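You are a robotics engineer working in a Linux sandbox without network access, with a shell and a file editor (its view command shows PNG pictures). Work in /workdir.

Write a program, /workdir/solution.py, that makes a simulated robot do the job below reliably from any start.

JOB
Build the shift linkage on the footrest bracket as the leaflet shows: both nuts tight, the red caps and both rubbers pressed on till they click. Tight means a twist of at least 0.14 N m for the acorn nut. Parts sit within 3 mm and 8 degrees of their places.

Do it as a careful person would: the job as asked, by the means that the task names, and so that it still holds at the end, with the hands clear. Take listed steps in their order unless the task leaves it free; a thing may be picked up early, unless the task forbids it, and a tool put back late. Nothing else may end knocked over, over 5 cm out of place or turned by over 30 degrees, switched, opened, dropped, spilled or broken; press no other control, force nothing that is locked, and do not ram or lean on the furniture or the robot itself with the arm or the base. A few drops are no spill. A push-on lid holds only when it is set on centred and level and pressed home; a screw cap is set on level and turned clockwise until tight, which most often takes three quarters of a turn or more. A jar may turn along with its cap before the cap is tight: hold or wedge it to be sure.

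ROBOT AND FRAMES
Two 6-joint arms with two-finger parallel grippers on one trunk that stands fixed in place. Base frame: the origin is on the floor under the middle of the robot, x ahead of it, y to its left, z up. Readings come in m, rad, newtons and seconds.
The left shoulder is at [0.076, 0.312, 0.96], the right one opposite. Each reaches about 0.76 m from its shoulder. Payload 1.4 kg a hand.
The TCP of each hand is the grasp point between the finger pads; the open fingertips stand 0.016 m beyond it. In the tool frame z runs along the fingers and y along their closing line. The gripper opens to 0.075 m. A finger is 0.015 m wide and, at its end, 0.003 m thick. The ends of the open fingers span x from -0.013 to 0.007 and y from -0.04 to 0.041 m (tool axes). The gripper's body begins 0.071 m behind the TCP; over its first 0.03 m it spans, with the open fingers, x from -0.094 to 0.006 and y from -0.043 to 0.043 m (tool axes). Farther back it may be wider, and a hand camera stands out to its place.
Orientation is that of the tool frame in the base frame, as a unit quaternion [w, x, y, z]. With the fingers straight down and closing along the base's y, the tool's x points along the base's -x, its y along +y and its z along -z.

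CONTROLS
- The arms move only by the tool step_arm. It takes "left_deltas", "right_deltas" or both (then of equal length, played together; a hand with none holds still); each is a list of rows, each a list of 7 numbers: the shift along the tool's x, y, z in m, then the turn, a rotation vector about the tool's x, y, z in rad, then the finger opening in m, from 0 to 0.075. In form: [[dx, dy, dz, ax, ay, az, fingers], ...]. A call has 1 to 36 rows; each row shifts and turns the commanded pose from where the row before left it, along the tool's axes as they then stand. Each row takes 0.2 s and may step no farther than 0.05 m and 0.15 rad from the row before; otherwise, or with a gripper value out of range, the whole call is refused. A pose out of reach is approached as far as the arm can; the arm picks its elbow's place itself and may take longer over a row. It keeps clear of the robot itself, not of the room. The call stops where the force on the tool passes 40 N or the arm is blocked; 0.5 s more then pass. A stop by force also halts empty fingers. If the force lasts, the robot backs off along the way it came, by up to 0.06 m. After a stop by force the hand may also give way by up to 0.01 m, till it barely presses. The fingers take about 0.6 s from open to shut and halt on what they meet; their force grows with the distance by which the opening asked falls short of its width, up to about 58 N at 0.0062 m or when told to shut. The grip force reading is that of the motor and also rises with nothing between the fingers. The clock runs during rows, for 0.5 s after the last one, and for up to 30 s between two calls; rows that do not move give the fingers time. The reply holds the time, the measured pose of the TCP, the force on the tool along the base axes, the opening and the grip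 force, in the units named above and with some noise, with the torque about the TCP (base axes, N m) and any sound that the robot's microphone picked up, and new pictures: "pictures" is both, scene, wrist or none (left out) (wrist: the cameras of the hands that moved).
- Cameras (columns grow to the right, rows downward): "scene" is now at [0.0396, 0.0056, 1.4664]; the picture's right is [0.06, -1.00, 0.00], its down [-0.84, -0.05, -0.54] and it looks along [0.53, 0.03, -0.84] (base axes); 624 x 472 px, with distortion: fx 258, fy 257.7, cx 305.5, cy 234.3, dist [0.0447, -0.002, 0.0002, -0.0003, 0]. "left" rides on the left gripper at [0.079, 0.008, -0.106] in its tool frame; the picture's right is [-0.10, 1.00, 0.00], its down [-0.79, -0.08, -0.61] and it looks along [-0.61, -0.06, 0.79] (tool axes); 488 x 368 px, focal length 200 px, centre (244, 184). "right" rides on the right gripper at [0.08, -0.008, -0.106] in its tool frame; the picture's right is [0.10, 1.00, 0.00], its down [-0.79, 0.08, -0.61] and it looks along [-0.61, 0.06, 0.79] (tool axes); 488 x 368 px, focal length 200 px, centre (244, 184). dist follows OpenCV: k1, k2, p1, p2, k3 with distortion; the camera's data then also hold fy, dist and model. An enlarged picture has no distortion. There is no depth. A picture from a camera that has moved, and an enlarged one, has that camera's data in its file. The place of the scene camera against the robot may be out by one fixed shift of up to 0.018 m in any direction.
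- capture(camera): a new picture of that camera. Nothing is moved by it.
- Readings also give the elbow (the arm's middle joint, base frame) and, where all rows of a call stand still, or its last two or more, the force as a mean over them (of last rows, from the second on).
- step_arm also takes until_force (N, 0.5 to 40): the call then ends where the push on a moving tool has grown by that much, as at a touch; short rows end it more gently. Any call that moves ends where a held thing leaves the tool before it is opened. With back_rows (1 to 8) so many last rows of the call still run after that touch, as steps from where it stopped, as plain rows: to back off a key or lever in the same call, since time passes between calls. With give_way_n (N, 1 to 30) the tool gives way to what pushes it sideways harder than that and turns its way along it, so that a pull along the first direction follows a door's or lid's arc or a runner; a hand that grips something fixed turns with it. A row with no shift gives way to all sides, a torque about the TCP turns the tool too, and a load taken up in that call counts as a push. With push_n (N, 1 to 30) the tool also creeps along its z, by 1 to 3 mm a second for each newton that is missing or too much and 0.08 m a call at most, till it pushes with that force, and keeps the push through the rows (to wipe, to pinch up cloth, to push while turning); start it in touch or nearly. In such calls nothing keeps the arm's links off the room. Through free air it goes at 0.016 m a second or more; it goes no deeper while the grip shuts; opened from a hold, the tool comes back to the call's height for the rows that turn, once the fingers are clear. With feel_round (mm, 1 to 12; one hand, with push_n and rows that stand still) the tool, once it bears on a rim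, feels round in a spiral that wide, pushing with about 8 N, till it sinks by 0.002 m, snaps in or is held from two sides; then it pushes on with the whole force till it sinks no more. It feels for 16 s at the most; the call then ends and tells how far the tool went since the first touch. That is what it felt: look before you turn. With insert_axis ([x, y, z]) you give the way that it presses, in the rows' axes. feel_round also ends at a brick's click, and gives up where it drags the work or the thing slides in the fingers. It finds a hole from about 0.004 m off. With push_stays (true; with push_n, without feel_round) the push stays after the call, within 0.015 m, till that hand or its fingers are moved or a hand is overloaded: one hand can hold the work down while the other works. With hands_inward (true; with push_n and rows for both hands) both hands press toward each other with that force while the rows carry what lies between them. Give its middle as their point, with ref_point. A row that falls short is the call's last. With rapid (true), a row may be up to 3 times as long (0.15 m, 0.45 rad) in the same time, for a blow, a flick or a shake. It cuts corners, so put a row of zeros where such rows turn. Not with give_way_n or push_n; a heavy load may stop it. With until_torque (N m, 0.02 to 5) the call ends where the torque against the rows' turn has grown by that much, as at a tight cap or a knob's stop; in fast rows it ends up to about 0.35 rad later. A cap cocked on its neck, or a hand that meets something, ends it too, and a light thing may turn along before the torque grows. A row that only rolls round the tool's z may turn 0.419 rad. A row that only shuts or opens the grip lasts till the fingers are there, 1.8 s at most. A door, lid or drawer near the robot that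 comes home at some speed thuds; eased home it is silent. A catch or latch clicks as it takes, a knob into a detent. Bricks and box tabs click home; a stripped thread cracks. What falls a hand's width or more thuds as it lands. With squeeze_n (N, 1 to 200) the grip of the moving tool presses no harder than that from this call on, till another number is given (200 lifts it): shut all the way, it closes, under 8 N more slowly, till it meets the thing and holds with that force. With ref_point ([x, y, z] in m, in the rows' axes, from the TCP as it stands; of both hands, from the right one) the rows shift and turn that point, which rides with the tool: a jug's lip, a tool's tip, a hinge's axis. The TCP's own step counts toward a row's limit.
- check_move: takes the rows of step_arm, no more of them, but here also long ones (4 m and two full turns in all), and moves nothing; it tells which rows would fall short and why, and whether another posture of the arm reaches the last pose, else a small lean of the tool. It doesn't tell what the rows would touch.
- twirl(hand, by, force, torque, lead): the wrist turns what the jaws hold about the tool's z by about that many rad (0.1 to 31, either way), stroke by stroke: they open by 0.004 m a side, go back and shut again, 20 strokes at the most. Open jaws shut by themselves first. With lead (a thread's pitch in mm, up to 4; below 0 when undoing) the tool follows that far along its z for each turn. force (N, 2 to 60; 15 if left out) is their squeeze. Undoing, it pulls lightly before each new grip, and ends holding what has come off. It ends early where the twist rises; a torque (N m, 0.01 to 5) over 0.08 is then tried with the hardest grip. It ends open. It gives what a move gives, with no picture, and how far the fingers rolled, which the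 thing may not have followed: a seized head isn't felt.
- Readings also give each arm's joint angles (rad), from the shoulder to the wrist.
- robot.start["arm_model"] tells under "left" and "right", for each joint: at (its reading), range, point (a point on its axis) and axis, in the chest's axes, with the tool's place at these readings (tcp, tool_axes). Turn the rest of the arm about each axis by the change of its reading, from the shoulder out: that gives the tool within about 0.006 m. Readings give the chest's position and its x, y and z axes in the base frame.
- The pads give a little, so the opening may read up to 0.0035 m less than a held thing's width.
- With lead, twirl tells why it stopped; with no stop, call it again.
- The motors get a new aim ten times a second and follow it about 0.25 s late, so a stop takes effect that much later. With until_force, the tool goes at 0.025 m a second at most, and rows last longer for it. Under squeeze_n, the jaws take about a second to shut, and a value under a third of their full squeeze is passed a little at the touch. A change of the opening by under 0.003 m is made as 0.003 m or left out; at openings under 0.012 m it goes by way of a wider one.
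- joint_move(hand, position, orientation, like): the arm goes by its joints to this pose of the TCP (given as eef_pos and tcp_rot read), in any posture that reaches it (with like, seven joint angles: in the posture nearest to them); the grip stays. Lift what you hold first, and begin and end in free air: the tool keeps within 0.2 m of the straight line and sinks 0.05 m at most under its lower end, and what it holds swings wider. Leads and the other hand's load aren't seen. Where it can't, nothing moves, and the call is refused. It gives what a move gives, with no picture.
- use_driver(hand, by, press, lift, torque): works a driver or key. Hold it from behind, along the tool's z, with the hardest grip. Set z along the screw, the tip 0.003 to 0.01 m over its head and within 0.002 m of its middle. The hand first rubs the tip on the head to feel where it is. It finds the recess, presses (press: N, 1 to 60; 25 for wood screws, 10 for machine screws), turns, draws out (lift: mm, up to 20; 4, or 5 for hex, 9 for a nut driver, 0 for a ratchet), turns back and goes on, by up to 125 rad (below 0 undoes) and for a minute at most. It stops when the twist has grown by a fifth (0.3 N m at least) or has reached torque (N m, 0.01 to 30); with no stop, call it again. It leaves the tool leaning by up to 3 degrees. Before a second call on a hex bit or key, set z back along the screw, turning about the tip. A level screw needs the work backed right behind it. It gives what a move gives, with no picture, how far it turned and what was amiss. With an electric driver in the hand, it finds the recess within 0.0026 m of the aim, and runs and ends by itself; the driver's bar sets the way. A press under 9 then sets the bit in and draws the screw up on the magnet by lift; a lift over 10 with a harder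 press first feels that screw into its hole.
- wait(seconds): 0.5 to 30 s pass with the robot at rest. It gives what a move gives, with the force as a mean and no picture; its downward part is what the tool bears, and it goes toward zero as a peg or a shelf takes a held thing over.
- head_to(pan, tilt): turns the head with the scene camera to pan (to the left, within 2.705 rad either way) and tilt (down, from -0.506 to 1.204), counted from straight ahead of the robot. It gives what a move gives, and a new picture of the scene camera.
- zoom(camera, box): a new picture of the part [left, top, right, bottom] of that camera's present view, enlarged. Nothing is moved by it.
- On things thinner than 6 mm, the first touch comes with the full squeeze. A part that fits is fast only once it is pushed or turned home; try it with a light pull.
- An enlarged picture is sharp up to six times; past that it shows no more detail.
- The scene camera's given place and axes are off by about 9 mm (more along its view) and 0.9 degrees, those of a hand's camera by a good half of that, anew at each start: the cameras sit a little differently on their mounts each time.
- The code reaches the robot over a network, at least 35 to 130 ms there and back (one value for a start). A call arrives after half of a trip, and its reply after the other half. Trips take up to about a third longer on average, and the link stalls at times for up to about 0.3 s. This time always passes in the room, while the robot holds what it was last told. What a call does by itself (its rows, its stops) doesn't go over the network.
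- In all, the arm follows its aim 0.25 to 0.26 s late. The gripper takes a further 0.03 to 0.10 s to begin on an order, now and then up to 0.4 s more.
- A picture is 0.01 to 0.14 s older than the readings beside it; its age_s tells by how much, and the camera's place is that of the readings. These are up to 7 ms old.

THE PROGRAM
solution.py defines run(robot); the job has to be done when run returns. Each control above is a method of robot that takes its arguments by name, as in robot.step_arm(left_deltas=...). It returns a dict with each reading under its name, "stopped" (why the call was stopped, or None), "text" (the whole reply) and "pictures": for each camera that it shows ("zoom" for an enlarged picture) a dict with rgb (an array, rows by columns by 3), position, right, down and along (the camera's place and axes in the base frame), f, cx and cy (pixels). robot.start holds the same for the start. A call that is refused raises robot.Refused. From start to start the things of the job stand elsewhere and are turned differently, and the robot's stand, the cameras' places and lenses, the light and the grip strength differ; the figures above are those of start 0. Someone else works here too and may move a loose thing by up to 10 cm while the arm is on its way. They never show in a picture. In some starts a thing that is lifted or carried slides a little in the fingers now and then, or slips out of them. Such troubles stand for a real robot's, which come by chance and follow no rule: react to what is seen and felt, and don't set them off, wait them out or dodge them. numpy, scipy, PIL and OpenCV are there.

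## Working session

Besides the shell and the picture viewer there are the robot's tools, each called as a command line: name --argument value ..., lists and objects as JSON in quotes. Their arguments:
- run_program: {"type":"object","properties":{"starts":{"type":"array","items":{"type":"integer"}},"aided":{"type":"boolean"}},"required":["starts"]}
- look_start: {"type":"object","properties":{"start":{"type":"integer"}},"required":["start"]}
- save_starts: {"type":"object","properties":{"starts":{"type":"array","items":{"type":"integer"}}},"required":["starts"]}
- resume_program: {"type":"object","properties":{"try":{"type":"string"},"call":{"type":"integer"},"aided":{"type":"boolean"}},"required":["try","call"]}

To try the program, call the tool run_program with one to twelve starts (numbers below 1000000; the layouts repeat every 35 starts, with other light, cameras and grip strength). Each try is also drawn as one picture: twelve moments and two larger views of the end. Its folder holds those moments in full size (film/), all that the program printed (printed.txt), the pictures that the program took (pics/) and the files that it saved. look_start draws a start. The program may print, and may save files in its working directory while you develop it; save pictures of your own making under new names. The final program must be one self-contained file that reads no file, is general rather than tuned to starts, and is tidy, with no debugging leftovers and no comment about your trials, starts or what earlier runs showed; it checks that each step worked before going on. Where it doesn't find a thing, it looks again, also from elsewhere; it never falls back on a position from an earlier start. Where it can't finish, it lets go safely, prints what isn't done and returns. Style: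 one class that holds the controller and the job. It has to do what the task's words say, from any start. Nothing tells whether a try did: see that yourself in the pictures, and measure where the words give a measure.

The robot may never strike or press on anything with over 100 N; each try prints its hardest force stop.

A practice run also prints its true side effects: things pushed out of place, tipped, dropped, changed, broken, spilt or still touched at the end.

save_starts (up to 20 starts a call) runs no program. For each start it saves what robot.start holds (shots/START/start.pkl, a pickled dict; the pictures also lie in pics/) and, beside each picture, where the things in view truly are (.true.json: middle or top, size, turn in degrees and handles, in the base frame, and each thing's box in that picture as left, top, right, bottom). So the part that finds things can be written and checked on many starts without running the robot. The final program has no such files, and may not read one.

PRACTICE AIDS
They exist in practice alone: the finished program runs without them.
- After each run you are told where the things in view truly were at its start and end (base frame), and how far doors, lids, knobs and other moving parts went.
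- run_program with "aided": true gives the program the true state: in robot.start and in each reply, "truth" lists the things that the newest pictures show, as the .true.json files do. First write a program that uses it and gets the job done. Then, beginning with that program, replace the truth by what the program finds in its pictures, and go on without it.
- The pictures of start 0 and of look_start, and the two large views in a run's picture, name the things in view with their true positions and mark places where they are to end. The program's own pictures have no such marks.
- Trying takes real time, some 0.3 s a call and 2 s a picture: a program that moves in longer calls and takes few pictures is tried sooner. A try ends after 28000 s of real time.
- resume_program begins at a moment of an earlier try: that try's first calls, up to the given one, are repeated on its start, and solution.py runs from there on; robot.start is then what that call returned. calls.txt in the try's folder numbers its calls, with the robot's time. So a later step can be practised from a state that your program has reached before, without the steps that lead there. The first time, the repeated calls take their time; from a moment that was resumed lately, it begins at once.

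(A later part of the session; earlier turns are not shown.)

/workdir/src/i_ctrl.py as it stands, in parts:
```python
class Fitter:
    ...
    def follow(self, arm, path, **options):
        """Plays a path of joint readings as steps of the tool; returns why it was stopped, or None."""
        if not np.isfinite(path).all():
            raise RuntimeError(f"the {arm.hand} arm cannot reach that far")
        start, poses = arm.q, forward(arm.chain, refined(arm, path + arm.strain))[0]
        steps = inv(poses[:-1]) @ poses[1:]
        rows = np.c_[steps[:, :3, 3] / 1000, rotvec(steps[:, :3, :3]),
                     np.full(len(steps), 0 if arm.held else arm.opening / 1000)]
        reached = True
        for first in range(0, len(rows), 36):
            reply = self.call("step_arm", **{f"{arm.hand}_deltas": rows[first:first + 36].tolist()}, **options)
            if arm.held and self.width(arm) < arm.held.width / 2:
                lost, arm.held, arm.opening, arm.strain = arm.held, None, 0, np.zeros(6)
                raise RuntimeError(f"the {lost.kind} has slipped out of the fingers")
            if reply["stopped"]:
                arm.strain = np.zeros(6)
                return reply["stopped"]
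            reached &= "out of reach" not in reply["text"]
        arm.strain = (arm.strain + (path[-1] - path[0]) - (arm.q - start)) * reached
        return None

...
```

View /workdir/tmp/a.png

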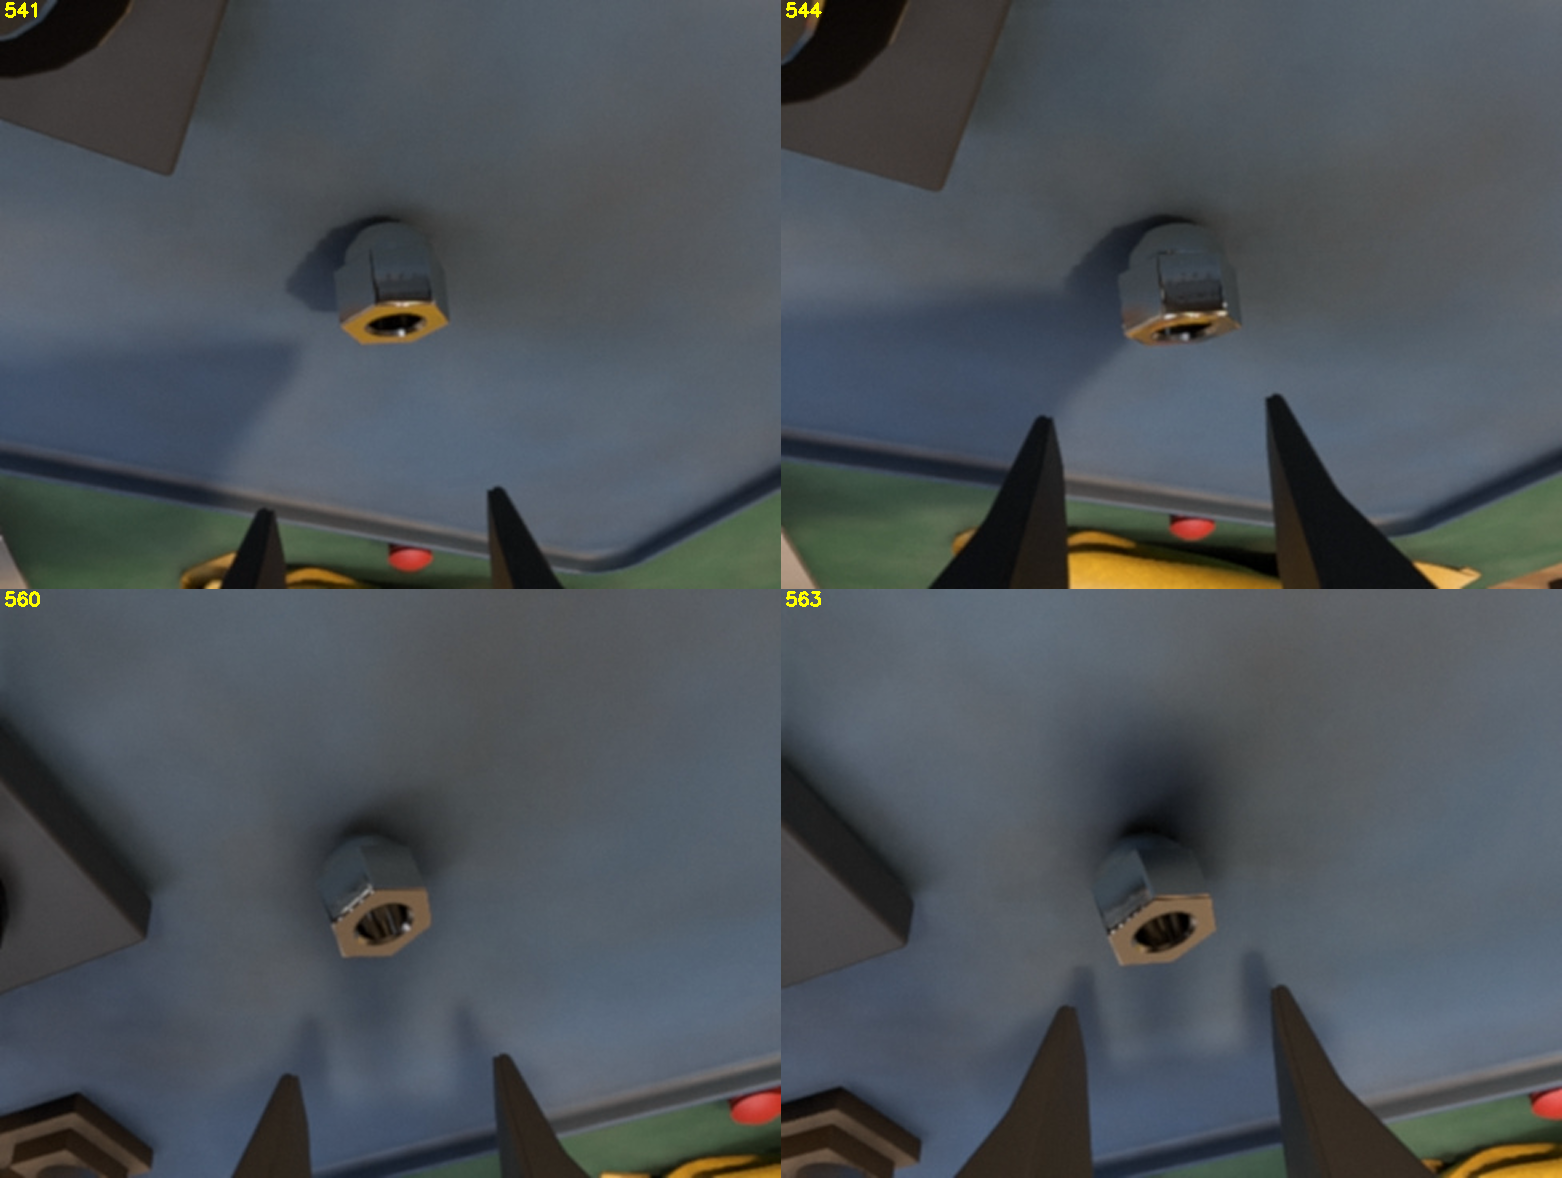

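```bash
cd /workdir; for f in runs/04[1-9]*/log.txt runs/05*/log.txt; do grep -A40 "has slipped" $f | grep -E "slipped|TRUTH" | head -2 | tr '\n' ' ' | sed -e "s|^|$(echo $f | cut -d/ -f2) |" -e 's/ out of the fingers//' -e 's/TRUTH//' -e 's/[a-z]*\[[^]]*\]t[0-6]\(y[-0-9]*\)\? / /g' -e 's/  */ /g'; echo; done | grep . | cut -c1-200; python3 dev/st.py 050 | awk '/^050/{print;next} $0 ~ /taps [2-9]/ || /:/' | cut -c1-140 | grep -v -E "^ *[0-9]{4} cap +[lr] [dr] .*does not go" | head -50
```

```text
042_start11 192 SAID lever: the lever has slipped 201 
042_start6 1015 SAID shaft nut: the nut has slipped 1024 
042_start8 1347 SAID peg rubber: the peg rubber has slipped 
042_start9 310 SAID shift arm: the arm has slipped 319 arm[4.0 -182.0 13.0]t90 
045_start12 195 SAID lever: the lever has slipped 204 lev[75.0 161.0 13.0]t90 
045_start4 333 SAID shift arm: the arm has slipped 342 
045_start9 74 SAID bushing: the bushing has slipped 83 
047_start15 858 SAID shaft nut: the nut has slipped 867 
050_start12 1913 SAID lever's cap: the cap has slipped 1922 cap[18.0 -258.0 7.0]t88 
050_start4 529 SAID pivot nut: the nut has slipped 538 nut[64.0 179.0 9.0]t161 
050_start6 1507 SAID peg rubber: the peg rubber has slipped 1517 
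050_start12
  170 lever  l d from   51, 190 pick  20 place  65 taps 2 far -0.1 side -0.3 z  0.7 
  338 arm    r d from   17,-190 pick  22 place  55 taps 2 far  1.4 side  0.3 z  0.3 
  874 rod    l d from  120, -10 pick  42 place  67 taps 2 far  0.9 side  0.3 z -0.3 
  992 cap    l d from  189, 217 pick  45 place  81 taps 2 far  5.4 side -0.2 z -1.7 lever's cap: it has not clicked
 1888 cap    r d from   37,-368 pick  24 place   1 taps 0  lever's cap: the cap has slipped out of the finger
 1922 cap    r r from   14,-264 pick   0 place   0 taps 0  lever's cap: the hand does not get to the cap
050_start13
   55 bushin l d from -108, 179 pick  28 place 101 taps 2 far -2.9 side  0.2 z  4.1 
  193 lever  l d from   35, 255 pick  19 place  52 taps 2 far -0.3 side -0.2 z  0.7 
  273 washer l d from  -75, 255 pick  18 place  84 taps 2 far  1.5 side -0.3 z -0.8 
  384 arm    r d from   91,-168 pick  21 place  45 taps 2 far -0.2 side -0.0 z  0.5 
  645 nut    r d from  -56,-350 pick  48 place 237 taps 3 far  1.7 side -0.7 z -1.5 
  939 rod    l d from  120, -10 pick  18 place  60 taps 2 far  0.5 side  0.4 z  0.7 
 1435 toe ru r d from   54,-291 pick  23 place  80 taps 2 far  0.3 side  0.1 z  0.2 
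050_start17
  183 lever  l d from  -17, 190 pick  18 place  59 taps 2 far  0.2 side  0.6 z  0.1 
  337 arm    r d from  105,-154 pick  23 place  53 taps 2 far -0.7 side  0.1 z  1.7 
  628 nut    r d from   -8,-359 pick  38 place 239 taps 2 far  2.3 side  0.6 z -0.6 
  941 rod    l d from  120, -10 pick  22 place  91 taps 2 far  0.2 side  0.1 z -0.2 
 1257 peg ru r d from -136,-352 pick  25 place  85 taps 2 far -2.2 side -0.5 z  0.0 
 1476 toe ru r d from  -67,-214 pick  37 place  94 taps 2 far  0.7 side  0.1 z  0.3 
050_start18
  143 lever  l d from   34, 255 pick  27 place 102 taps 3 far  1.0 side  0.2 z -0.3 
  350 arm    r d from   20,-220 pick  19 place  52 taps 2 far  1.1 side -0.4 z -0.7 
  847 rod    l d from  120, -10 pick  36 place  69 taps 2 far -0.2 side -0.7 z -0.4 
050_start19
   56 bushin l d from  -75, 191 pick  31 place  87 taps 2 far  3.6 side  0.1 z -2.0 
  236 lever  l d from  -20, 259 pick  18 place  48 taps 2 far  0.8 side  0.4 z  0.4 
  391 arm    r d from   -0,-194 pick   0 place   0 taps 0  shift arm: the arm is not where it was seen
  407 arm    r d from   80,-153 pick  21 place  65 taps 2 far  0.1 side -0.2 z  0.2 
  952 rod    l d from  120, -10 pick  20 place  68 taps 2 far -0.2 side -1.0 z  1.4 
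 1050 cap    l d from  194, 213 pick  52 place 130 taps 3 far  5.9 side -0.4 z -0.8 
050_start4
  119 lever  l d from   48, 279 pick  18 place  83 taps 2 far  1.2 side  0.7 z  0.2 
  229 washer l d from  -75, 256 pick  20 place  96 taps 2 far  1.8 side -0.4 z -0.6 
  403 arm    r d from  -19,-273 pick  18 place  72 taps 2 far  0.6 side  0.5 z  0.2 
  502 nut    l d from   26, 172 pick  26 place   1 taps 0  pivot nut: the nut has slipped out of the fingers
  538 nut    l r from   72, 184 pick   0 place   0 taps 0  pivot nut: the nut is not where it was seen
  557 nut    l d from   70, 182 pick   0 place   0 taps 0  pivot nut: the nut is not where it was seen
  647 nut    l d from  -84,   2 pick  44 place 217 taps 2 far  2.1 side -0.1 z -1.4 
  917 nut    l r from   72, 184 pick   0 place   0 taps 0  shaft nut: the nut is not where it was seen
  933 nut    l d from   70, 182 pick   0 place   0 taps 0  shaft nut: the nut is not where it was seen
  968 nut    l d from   71, 179 pick   0 place   0 taps 0  shaft nut: the nut is not where it was seen
  984 nut    l r from   73, 184 pick   0 place   0 taps 0  shaft nut: the nut is not where it was seen
 1000 nut    l r from  -67, 235 pick   0 place   0 taps 0  shaft nut: the nut is not where it was seen
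 1036 nut    l d from   46, 318 pick   0 place   0 taps 0  shaft nut: the nut is not where it was seen
050_start6
  131 lever  l d from   35, 255 pick  21 place 216 taps 6 far  1.7 side  0.2 z -0.3 
  444 arm    r d from  -32,-171 pick  29 place  46 taps 2 far -0.0 side  0.2 z  0.5 
```

```bash
cd /workdir && wc -l src/* && cat src/i_*.py
```

```text
   153 src/a_geom.py
   114 src/b_shape.py
   277 src/c_parts.py
   152 src/d_vision.py
   352 src/e_find.py
    81 src/f_arm.py
   241 src/g_plan.py
    46 src/h_steps.py
   745 src/i_ctrl.py
  2161 total
class Fitter:
    """Drives the robot through the job."""

    def __init__(self, robot):
        self.robot = robot
        self.readings, self.clicks, self.swings = {}, 0, 0
        chest = np.array(robot.start["chest position"])
        self.arms = [make_arm(hand, make_chain(robot.start["arm_model"][hand], chest)) for hand in HANDS]
        self.head = self.clutter = self.maps = self.first_scene = None
        self.loose, self.built, self.missed, self.troubled = [], {}, [], set()
        self.take_in(robot.start)

    # ------------------------------------------------------------ talking to the robot

    def call(self, name, **arguments):
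        try:
            reply = getattr(self.robot, name)(**arguments)
        except self.robot.Refused as refusal:
            raise RuntimeError(f"the robot refused: {refusal}") from refusal
        self.take_in(reply)
        return reply

    def take_in(self, reply):
        self.readings.update(reply)
        self.clicks += len(re.findall(r"heard:.*(?:snap|click)", reply["text"]))
        for arm in self.arms:
            q = backward(arm.chain, self.read_pose(arm))
            note_motion(arm, q if np.isfinite(q).all() else np.delete(self.reading(arm, "joint angles"), 2))

    def reading(self, arm, name):
        return np.array(self.readings[f"{arm.hand}_{name}"])

    def width(self, arm):
        return 1000 * float(self.reading(arm, "width"))

    def read_pose(self, arm):
        R = Rotation.from_quat(np.roll(self.reading(arm, "tcp_rot"), -1)).as_matrix()
        return pose(self.reading(arm, "eef_pos") * 1000, R)

    def picture(self, camera):
        return make_view(self.call("capture", camera=camera)["pictures"][camera])

    def zoom(self, camera, view, pixel, factor):
        half = view.size / 2 / factor
        middle = np.clip(pixel, half, view.size - half)
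        return make_view(self.call("zoom", camera=camera, box=[*map(float, middle - half), *map(float, middle + half)])
                         ["pictures"]["zoom"])

    # ------------------------------------------------------------ moving

    def follow(self, arm, path, **options):
        """Plays a path of joint readings as steps of the tool; returns why it was stopped, or None."""
        if not np.isfinite(path).all():
            raise RuntimeError(f"the {arm.hand} arm cannot reach that far")
        start, poses = arm.q, forward(arm.chain, refined(arm, path + arm.strain))[0]
        steps = inv(poses[:-1]) @ poses[1:]
        rows = np.c_[steps[:, :3, 3] / 1000, rotvec(steps[:, :3, :3]),
                     np.full(len(steps), 0 if arm.held else arm.opening / 1000)]
        reached = True
        for first in range(0, len(rows), 36):
            reply = self.call("step_arm", **{f"{arm.hand}_deltas": rows[first:first + 36].tolist()}, **options)
            if arm.held and self.width(arm) < arm.held.width / 2:
                lost, arm.held, arm.opening, arm.strain = arm.held, None, 0, np.zeros(6)
                raise RuntimeError(f"the {lost.kind} has slipped out of the fingers")
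            if reply["stopped"]:
                arm.strain = np.zeros(6)
                return reply["stopped"]
            reached &= "out of reach" not in reply["text"]
        arm.strain = (arm.strain + (path[-1] - path[0]) - (arm.q - start)) * reached
        return None

    def move(self, arm, goal, spacing=10, push=0, point=(0, 0, 0)):
        """Goes straight to a pose, and presses down at a point of the tool by push newtons more."""
        path = joints_for(arm, line(true_pose(arm), goal, spacing))
        path = path[:np.cumprod(np.isfinite(path).all(1)).sum()]
        if len(path) > 1:
            self.follow(arm, path + np.linspace(0, strain_for(arm, push, point), len(path)))

    def go_toward(self, arm, goal, **options):
        """Goes straight toward a pose as far as the arm reaches."""
        path = joints_for(arm, line(true_pose(arm), goal, 5))
        count = np.cumprod(joint_room(arm.chain, path) > 0).sum()
        if count > 1:
            self.follow(arm, path[:count], **options)

    def back_off(self, arm, distance):
        self.go_toward(arm, drawn_back(true_pose(arm), distance))

    def stand(self, arm, rows=1, **options):
        return self.follow(arm, np.tile(arm.q, (rows + 1, 1)), **options)

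    def relax(self, arm):
        """Takes back what the joints' aims have run ahead while the tool was held up."""
        self.follow(arm, np.linspace(arm.q, arm.q - arm.strain, 4))

    def travel(self, arm, goal):
        arm.strain = np.zeros(6)
        stop = self.follow(arm, route(arm, self.maps, goal))
        arm.strain = np.zeros(6)
        if stop or np.linalg.norm(gap(true_pose(arm), goal)[:3]) > 40:
            raise RuntimeError(f"the {arm.hand} arm was stopped on its way: {stop or 'out of reach'}")

    def park(self, arm):
        if abs(arm.q - arm.parked).max() > 0.1:
            self.travel(arm, true_pose(arm, arm.parked))

    def open_hand(self, arm, opening):
        arm.held, arm.opening = None, opening
        self.stand(arm, 2)

    def settle(self, arm, goal, tolerance):
        """Corrects by the joint readings until the tool is near a goal; True if it was there already.

        A tool that is held up from below is not pressed on.
        """
        for count in range(6):
            error = gap(true_pose(arm), goal)
            if aim_depth(arm) > 10:
                error[2] = max(error[2], 0)
            if (abs(error) < np.repeat(tolerance, (2, 1, 3))).all():
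                return count == 0
            self.move(arm, nudged(true_pose(arm), error * np.where(abs(error) > np.repeat((3, 0.02), 3), 1, GAINS)))
        return False

    def guide(self, arm, aim, tolerance, part=None):
        """Corrects and looks until the tool is where aim() wants it."""
        for _ in range(4):
            if self.settle(arm, aim(), tolerance):
                return
            self.look(arm, part)

    # ------------------------------------------------------------ seeing

    def find_station(self):
        """Finds the station with the head camera and tells the arms where they stand."""
        for arm in self.arms:
            self.follow(arm, np.array([arm.q, arm.parked]))
        for pan in (0.15, -0.25, 0.55):
            wide = make_view(self.call("head_to", pan=pan, tilt=0.98)["pictures"]["scene"])
            view = self.zoom("scene", wide, wide.centre, 465 / wide.f)
            station = target(STATION, EYE)
            guesses = [inv(view.pose) @ turn(EZ, pan - 0.15) @ pose([x, y, 744]) @ turn(EZ, yaw + 0.15 - pan)
                       for x, y, yaw in product((400, 480, 560), (-80, 20, 120, 220), (-0.06, 0, 0.06))]
            self.head, _ = find_carrier([view], inv(guesses[16]), spread(200, 0.3), EYE, [station], (), guesses, 45, 2)
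            if station.score > 0.3:
                self.head_views()
                work = view.pose @ inv(self.head)
                for arm in self.arms:
                    arm.base = pose(self.head[:3, 3]) @ turn(EZ, -heading(work)) @ pose(-view.pose[:3, 3])
                return
        raise RuntimeError("the bracket is not in sight")

    def close_views(self, name, wide, camera, focal_length):
        return [self.zoom(name, wide, project(wide, apply(inv(camera), spot)), focal_length / wide.f)
                for spot in product((-70, 130), (-290, 0, 290), (0,))]

    def head_views(self):
        wide = self.picture("scene")
        views = [self.zoom("scene", wide, wide.centre, 465 / wide.f), *self.close_views("scene", wide, self.head, 1400)]
        self.head, _ = match(views, self.head, spread(20, 0.03), EYE, [target(STATION, EYE)],
                             reaches=(20, 15, 11, 8, 5, 3, 2))
        return views

    def survey(self):
        """Finds the loose parts with the head camera, first where they were last seen."""
        for arm in self.arms:
            self.park(arm)
        scene = overview(self.head_views(), self.head)
        self.clutter, self.first_scene = clutter_map(scene), self.first_scene or scene
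        for name, count in (("lever", 120), ("shift arm", 1)):
            if name in self.built:
                find_heading(scene, self.built[name], count, self.built.values())
        perched = [make_part(kind, pose(spot), KINDS[kind].ways[0]) for kind, spot in PERCHES.items()]
        known, self.loose, rivals = self.loose + perched, [], []
        for part in known:
            if part.kind in self.unseen() and not part.way.fallen:
                before = part.merit
                rate(part, scene, scene.tints.get(part.kind, scene.tints["any"]))
                if part.merit > max(before - 0.25, 0.7):
                    (rivals if part.kind in self.troubled and KINDS[part.kind].tumbles else self.loose).append(part)
        for kind in self.unseen():
            self.seek(scene, kind, rivals, novelty(scene, self.first_scene))
        self.update_maps()

    def unseen(self):
        """The kinds of the parts that are neither built in nor found."""
        kinds = [step.kind for step in STEPS if step.name not in self.built]
        for part in self.loose:
            kinds.remove(part.kind)
        return sorted(kinds, key=SEARCH_ORDER.index)

    def seek(self, scene, kind, rivals, new):
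        """Adds the likeliest part of a kind. After trouble with that kind, it may lie anyhow and on anything."""
        troubled, others = kind in self.troubled, [*self.loose, *self.built.values()]
        tint = free_tint(scene, kind, others, new * troubled)
        parts = candidates(scene.plan, tint, kind, KINDS[kind].ways, 9)
        for way in KINDS[kind].tumbles if troubled else ():
            parts += candidates(scene.plan, tint * (grown(cv2.medianBlur(new, 5), 12) > 0.25), kind, [way], 6)
        ground = terrain(others) if troubled else None
        for part in parts:
            rate(part, scene, tint, ground)
        rivals = [part for part in rivals if part.kind == kind
                  and all(np.linalg.norm(middle_of(part) - middle_of(other)) > 12 for other in self.loose)]
        best = max(rivals + parts, default=None, key=lambda part: part.merit - 0.3 * self.misses(part.pose))
        if best and best.merit > (0.7 if troubled else 0.8):
            if best.way.fallen:
                best.way = fallen_way(KINDS[kind], best.pose)
            self.loose.append(best)

    def stances(self, arm, choices):
        """The tool poses, given for the left hand, that an arm can take on its own side."""
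        T = np.array([pose(np.multiply(spot, [1, arm.side, 1])) @ downward(yaw * arm.side, lean)
                      for spot, yaw, lean in choices])
        return T[np.isfinite(stance_cost(arm, self.maps, T, 75, 0))]

    def find(self, kind):
        """The loose parts of a kind; where the head sees none, the hands look from over the tray."""
        self.survey()
        for arm in self.arms:
            for T in self.stances(arm, LOOKOUTS):
                if not any(part.kind == kind for part in self.loose):
                    arm.opening = 75
                    self.travel(arm, T)
                    self.look(arm, close=False)
                    wide, camera = self.picture(arm.hand), true_pose(arm) @ arm.mount
                    scene = overview([wide, *self.close_views(arm.hand, wide, camera, 500)], camera)
                    self.seek(scene, kind, [], np.zeros_like(scene.tints["any"]))
                    self.update_maps()
            self.park(arm)
        return [part for part in self.loose if part.kind == kind]

    def update_maps(self, without=None):
        parts = [part for part in [*self.loose, *self.built.values()] if part is not without]
        self.maps = height_maps([(STATION, EYE)] + [(part.shape, part.pose) for part in parts], self.clutter)

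    def calibrate(self, arm):
        """Finds the hand camera on its tool, and the arm's faults from views of the station."""
        self.open_hand(arm, 75)
        wide = self.picture(arm.hand)
        nominal = pose([79.5, 7.8 * arm.side, -106.2], (inv(self.read_pose(arm)) @ wide.pose)[:3, :3])
        view = self.zoom(arm.hand, wide, (244, 230), 2.2)
        arm.mount = find_mount(view, self.width(arm), nominal)
        seen = 0
        for T in self.stances(arm, CALIBRATION_STANCES):
            self.travel(arm, T)
            seen += self.look(arm, close=False) > 0.35
        self.park(arm)
        if seen < 2:
            raise RuntimeError(f"the {arm.hand} hand's camera does not find the bracket")

    def close_up(self, arm, wide, point):
        return self.zoom(arm.hand, wide, project(wide, apply(inv(arm.mount), point)), 2.6)

    def look(self, arm, part=None, close=True):
        """Updates the poses of the tool, of what it holds, of what is built and of one loose part.

        Parts that are marked as astray are searched for. Returns the station's score.
        """
        views = [self.picture(arm.hand)]
        T, doubt = true_pose(arm), pose_doubt(arm)
        screens = hand_screens(self.width(arm))
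        things = list(self.built.values())
        if arm.held:
            arm.held.shape = shape_in_grip(arm.held, self.width(arm))
            things.append(arm.held)
        station = target(STATION, EYE)
        targets = [station] + [target(p.shape, p.pose, p.doubt, riding=p is arm.held) for p in things]
        start = find_tool(views[0], T, doubt, arm.mount, targets, screens)
        if part:
            screens += [(other.shape, inv(start) @ other.pose, 0.15) for other in self.loose
                        if other is not part and np.linalg.norm(gap(other.pose, part.pose)[:3]) < 130]
            camera = start @ arm.mount
            covers = moved(screens, inv(arm.mount)) + [(STATION, inv(camera), 0.15)]
            things.append(part)
            targets.append(follow_part(views[0], camera, part, covers))
        if close:
            focus = mouth(part, inv(start)) if part else mouth(arm.held, EYE) if arm.held else [0, 0, 18]
            views.append(self.close_up(arm, views[0], focus))
        T, information = match(views, T, doubt, arm.mount, targets, screens, (4, 3, 2, 2), start)
        if arm.held and arm.held.kind == "rod" and arm.held.doubt is None:
            arm.held.astray = hinge_doubt(arm.held)
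        elif arm.held:
            expected = max(0.8 * arm.held.score, 0 if arm.held.doubt is None else 0.4)
            if targets[len(self.built) + 1].score < expected:
                arm.held.astray = slide_doubt(arm.held)
        lost = [(thing, found) for thing, found in zip(things, targets[1:]) if thing.astray is not None]
        for thing, found in lost:
            refit(views, T, arm.mount, found, targets, screens, thing.astray)
            thing.astray, thing.pose = None, found.pose
< truncated lines 301-431 >
...ce + push + SPRING * (drop - before + height))
        part.landing = self.offset_from(arm, part, track(0))
        return height <= bottom or self.clicks > 0

    def tap_on(self, arm, track, height, enter, free):
        """Lines the held part up over a stud's top and lets it enter.

        Where it meets the top instead, the height at which it does so tells its distance from the camera.
        It is then lifted, and aimed against the way in which it has strayed and a little nearer or farther.
        """
        part, strays, slack = arm.held, [np.zeros(3)], np.array([-6.0, 6.0])
        for shift, force in TAPS:
            R = true_pose(arm)[:3, :3]
            sight = unit(R @ (part.pose[:3, 3] - arm.mount[:3, 3]))
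            offset = shift * unit(sight * [1, 1, 0]) + np.mean(strays, 0)
            part.pose, part.doubt = pose(offset @ R) @ part.pose, None
            self.line_up(arm, part, track, height + 3.5, free)
            if enter(force):
                return
            strays.append(np.clip(part.landing, -3, 3) * [1, 1, 0])
            farther = np.clip((height - part.landing[2]) * sight[2] / (sight[2] ** 2 + 0.05), *slack)
            slack -= farther
            slide = sight * (0 if KINDS[part.kind].soft else farther)
            part.pose, part.grip = pose((slide - offset) @ R) @ part.pose, pose(slide @ R) @ part.grip
            self.relax(arm)
            self.move(arm, self.holder(arm, part, track(height + 6), free))
            part.doubt = HELD_DOUBT
            arm.doubt[24:, 24:] += np.diag(PLAY ** 2)
            self.look(arm)
        part.trust = -0.5
        raise RuntimeError(f"the {part.kind} does not go on")

    def swing(self, arm, axis, angle, **options):
        """Sets the fingers, then turns the tool about an upright axis through a point."""
        angles = np.r_[0, np.linspace(0, angle, int(abs(angle) / 0.105) + 2)]
        spins = pose(axis) @ turn(EZ, angles) @ pose(-axis)
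        return self.follow(arm, joints_for(arm, spins @ true_pose(arm)), **options)

    def twist(self, arm):
        """The wrist's torque against a clockwise turn."""
        return -self.reading(arm, "torque") @ self.read_pose(arm)[:3, 2]

    def catch_thread(self, arm, step, force):
        """Turns the nut by one stroke under a push; True if it then stands a light pull."""
        seat = self.seat(step)
        self.feed(arm, arm.held, partial(raised, seat), 0, True, 2.5, (1, force))
        if self.height_over(arm, arm.held, seat) > step.entry + 2.5:
            return False
        self.swing(arm, seat[:3, 3], -STROKE)
        self.relax(arm)
        before = self.height_over(arm, arm.held, seat)
        self.move(arm, true_pose(arm), push=-6, point=arm.held.pose[:3, 3])
        caught = self.height_over(arm, arm.held, seat) < before + 3
        if caught:
            self.relax(arm)
        else:
            arm.strain = np.zeros(6)
            self.swing(arm, seat[:3, 3], STROKE)
        return caught

    def tighten(self, arm, axis, idle):
        """Turns on by small steps; True once the nut has twice borne well over the twist that is asked for."""
        firm = 0
        for _ in range(10):
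            self.swing(arm, axis, -0.03, squeeze_n=45)
            self.stand(arm, 2)
            firm += self.twist(arm) - idle > 1.5 * TIGHT
            if firm == 2:
                return True
        return False

    def screw_down(self, arm, seat):
        """Turns the held nut, which has caught its thread, down stroke by stroke; True once it is tight.

        The fingertips follow the nut down, and stay clear of what it is screwed against.
        """
        nut, axis, T = arm.held, seat[:3, 3], true_pose(arm)
        lowest = pose(axis) @ turn(EZ, STROKE) @ pose(R=T[:3, :3]) @ pose([7 * T[2, 0] - 0.5, 0, -16])
        arm.held, idle, on_flats, tight = None, [], True, False
        for count in range(60):
            start = raised(lowest, max(12.5 - count / 4, 5.5))
            arm.opening, arm.strain = nut.width + 11, np.zeros(6)
            self.swing(arm, axis, gap(true_pose(arm), start)[5])
            if count % 4 == 0 or not on_flats:
                self.look(arm)
            self.settle(arm, start, (1.8, 1.8, 0.03))
            arm.opening = 0
            stop = self.swing(arm, axis, -STROKE, until_torque=TIGHT, squeeze_n=20)
            on_flats = self.width(arm) > nut.width - 1.7
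            if on_flats and not stop:
                idle.append(self.twist(arm))
            elif on_flats and self.tighten(arm, axis, np.median(idle or [0.05])):
                tight = True
                break
        arm.held, arm.strain = nut, np.zeros(6)
        return tight

    def lever_error(self):
        """The turn that would set the lever parallel to the shift arm, so that the rod fits on their pins."""
        return wrap(heading(self.built["shift arm"].pose) - heading(self.built["lever"].pose))

    def straighten_lever(self):
        """Takes the lever by its hub and swings it toward where the rod fits."""
        lever, kind = self.built["lever"], KINDS["lever"]
        goal = lever.pose @ turn(EZ, np.clip(self.lever_error(), -0.6, 0.6))
        self.update_maps(without=lever)
        plan = transfers(self.arms, self.maps, kind, kind.ways[0], lever.pose[None], goal[None], 1, 45).get((0, 0))
        self.update_maps()
        if not plan:
            raise RuntimeError("no hand can swing the lever")
        arm = plan.arm
        arm.opening = plan.opening
        self.travel(arm, drawn_back(plan.pick, 45))
        lever.astray = LEVER_ASTRAY
        self.look(arm)
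        for distance, tolerance in ((15, (2, 3, 0.015)), (0, (1.2, 1, 0.012))):
            self.guide(arm, partial(drawn_back, plan.pick, distance), tolerance)
        arm.opening = 0
        self.stand(arm, 3, squeeze_n=kind.squeeze)
        for _ in range(4):
            lever.astray = LEVER_ASTRAY
            self.look(arm)
            angle = wrap(heading(goal) - heading(lever.pose))
            if abs(angle) < 0.7 * DEG:
                break
            self.swing(arm, lever.pose[:3, 3], angle)
            lever.pose = goal
        self.relax(arm)
        self.open_hand(arm, plan.opening)
        self.back_off(arm, 45)

    def hook_on(self, arm, step, flip):
        """Lowers the rod aslant onto the lever's pin, and then its other eye onto the shift arm's pin."""
        def pin(part, height):
            return np.r_[apply(part.pose, [-CRANK, 0, 0])[:2], 42 + height]

        def first(height):
            return rod_pose(pin(lever, height), pin(crank, height + 11)) @ turn(EZ, flip)

        def second(height):
            return rod_pose(pin(crank, height), pin(lever, min(height, hooked))) @ turn(EZ, flip + np.pi)

        def enter(force):
            return self.feed(arm, rod, track, bottom, False, 2.5, (1, force + 2))

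        rod, lever, crank, hooked = arm.held, self.built["lever"], self.built["shift arm"], 9.5
        for track, end, bottom in ((first, 70, hooked), (second, -70, step.entry - 3.5)):
            rod.lead = apply(turn(EZ, -flip), end * EY)
            self.tap_on(arm, track, step.entry - 0.5, enter, False)
        rod.lead = np.zeros(3)
        self.feed(arm, rod, second, 1, False, 4, (2, 10))
        lever.astray = LEVER_ASTRAY
        self.look(arm)
        if self.height_over(arm, rod, second(0)) > 5 or abs(heading(lever.pose)) > 8 * DEG:
            raise RuntimeError("an eye of the rod has missed its pin")
        return second(0)

    def press_home(self, step):
        """Presses a part that stands on its stud with the shut fingertips until it clicks."""
        part = self.built[step.name]
        seat, length = self.seat(step), part.shape.points[:, 2].max()
        height = part.pose[2, 3] - seat[2, 3]
        self.update_maps(without=part)
        arm, T = plan_press(self.arms, self.maps, apply(seat, length * EZ), height + 20)
        self.update_maps()
        arm.opening = 0
        self.travel(arm, raised(T, height + 20))
        self.look(arm)
        under, track = make_part(part.kind, inv(T) @ seat), partial(self.seat, step)
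        self.line_up(arm, under, track, height + 5, True)
        self.feed(arm, under, track, -8, True, 5, (4, 36))
        part.fast = self.clicks > 0
        height = 0 if part.fast else self.height_over(arm, under, self.seat(step))
        part.pose = raised(aligned(part.pose, self.seat(step), True), max(height, 0))
        if height < -2.5:
            del self.built[step.name]
        self.update_maps()
        self.relax(arm)
        self.go_toward(arm, raised(true_pose(arm), 30))
        if not part.fast:
            raise RuntimeError("it has not clicked")
        self.look(arm)

    def seat(self, step, height=0, flip=0):
        return raised((self.built[step.on].pose if step.on else EYE) @ step.seat @ turn(EZ, flip), height)

    def slide_on(self, arm, step, track, free):
        """Lets the held part enter its stud, then the close fit lower down, and pushes it toward its seat."""
        def enter(force):
            forces = (1, force) if height == step.entry else (3, force + 8)
            return self.feed(arm, part, track, height - depth, free, 2.5, forces)

        part, depth = arm.held, 8 if KINDS[step.kind].soft else 4
        for height in sorted({step.entry, step.snug}, reverse=True):
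            self.tap_on(arm, track, height, enter, free)
        self.feed(arm, part, track, step.short + 1, free, 7, (3, 12 if step.kind in PUSH_FITS else 32))
        if step.kind not in PUSH_FITS and self.height_over(arm, part, track(0)) > step.short + 5:
            raise RuntimeError(f"the {part.kind} sticks on its way down")

    def place(self, step, plan):
        arm, part, free = plan.arm, plan.arm.held, step.turns == ROUND
        flip = heading(inv(self.seat(step)) @ plan.goal)
        flip -= wrap(flip, 2 * np.pi / step.turns)
        track = partial(self.seat, step, flip=flip)
        self.travel(arm, raised(plan.place, step.rise))
        if step.kind == "rod" or step.on == "lever":
            self.built["lever"].astray = LEVER_ASTRAY
        if step.kind == "cap":
            self.built[step.on].doubt = SWIVEL_DOUBT
        self.look(arm)
        self.clicks, fast = 0, True
        if step.kind == "rod":
            self.leave(arm, step, self.hook_on(arm, step, flip), fast)
            return
        if step.kind == "nut":
            self.tap_on(arm, track, step.entry, partial(self.catch_thread, arm, step), free)
            fast = self.screw_down(arm, track(0))
        else:
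            self.slide_on(arm, step, track, free)
            fast = step.kind not in PUSH_FITS or self.clicks > 0
        self.leave(arm, step, aligned(true_pose(arm) @ part.pose, track(0), free), fast)

    def leave(self, arm, step, seat, fast):
        """Lets go of a part that is on its stud, and looks whether it has stayed there."""
        height = 0 if fast else max(0, self.height_over(arm, arm.held, seat))
        part = self.built[step.name] = make_part(step.kind, raised(seat, height))
        part.fast = fast
        self.update_maps()
        self.let_go(arm, 40)
        if step.name == "pivot nut":
            lever = self.built["lever"]
            lever.pose, lever.doubt = STEPS[1].seat @ turn(EZ, heading(lever.pose)), SWIVEL_DOUBT
        part.doubt = LOOSE_LEVER_DOUBT if step.kind == "lever" else None
        part.astray = spread((0.3, 0.3, 0.7 if fast else 3), (0.03, 0.03, 0.05))
        self.look(arm)
        if step.kind != "lever":
            part.pose = raised(aligned(part.pose, seat, True), 0 if fast else max(0, part.pose[2, 3] - seat[2, 3]))
        if part.score < 0.2 and step.kind not in PUSH_FITS:
            del self.built[step.name]
            raise RuntimeError("it is not on its stud")
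        self.update_maps()

    def transfer(self, step):
        """Takes a loose part to its seat, or to a place from where a new grip gets it there."""
        parts, seat = self.find(step.kind), self.seat(step)
        if not parts:
            raise RuntimeError(f"no {step.kind} is in sight")
        if step.kind == "rod" and abs(self.lever_error()) > 2.5 * DEG and self.swings < 5:
            self.swings += 1
            self.straighten_lever()
            return
        part = min(parts, key=lambda part: (self.misses(part.pose), np.linalg.norm(part.pose[:2, 3] - seat[:2, 3])))
        self.update_maps(without=part)
        plan = plan_step(self.arms, self.maps, part, step, seat)
        if not plan:
            self.give_up(part, part.pose)
            raise RuntimeError(f"no grip brings the {part.kind} to its place")
        arm = plan.arm
        try:
            self.pick(part, plan)
            if plan.way is None:
                self.place(step, plan)
            else:
                self.set_down(arm, plan.goal, plan.way)
        except RuntimeError as trouble:
            if not arm.held:
                raise
            self.report(step, trouble)
            shun(part.way, inv(arm.held.grip))
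            self.relax(arm)
            self.go_toward(arm, raised(true_pose(arm), 25))
            self.set_down(arm, plan.pick @ arm.held.grip, part.way)

    def report(self, step, trouble):
        print(f"{step.name}: {trouble}")
        self.troubled.add(step.kind)

    def done(self, step):
        return step.name in self.built and self.built[step.name].fast

    def carry_out(self, step):
        for _ in range(TRIES):
            try:
                self.clear_hands()
                if step.name not in self.built:
                    self.transfer(step)
                elif step.kind in PUSH_FITS:
                    self.press_home(step)
            except RuntimeError as trouble:
                self.report(step, trouble)
            if self.done(step):
                return
        raise RuntimeError(f"the {step.name} is given up")

    def clear_hands(self):
        """Lowers what a hand still holds till it bears on something, lets go and parks both arms."""
        for arm in self.arms:
            if arm.held:
                lowest = apply(true_pose(arm) @ arm.held.pose, arm.held.shape.points)[:, 2].min()
                self.go_toward(arm, raised(true_pose(arm), -max(lowest, 1)), until_force=12)
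                self.let_go(arm, 40)
            self.park(arm)

    def prepare(self):
        self.find_station()
        self.survey()
        for arm in self.arms:
            self.calibrate(arm)

    def build(self):
        self.prepare()
        for step in STEPS:
            self.carry_out(step)

    def work(self):
        for stage in (self.build, self.clear_hands):
            try:
                stage()
            except RuntimeError as trouble:
                print(trouble)
        missing = [step.name for step in STEPS if not self.done(step)]
        print("Not done: " + ", ".join(missing) if missing else "The shift linkage is built.")


def run(robot):
    Fitter(robot).work()
```

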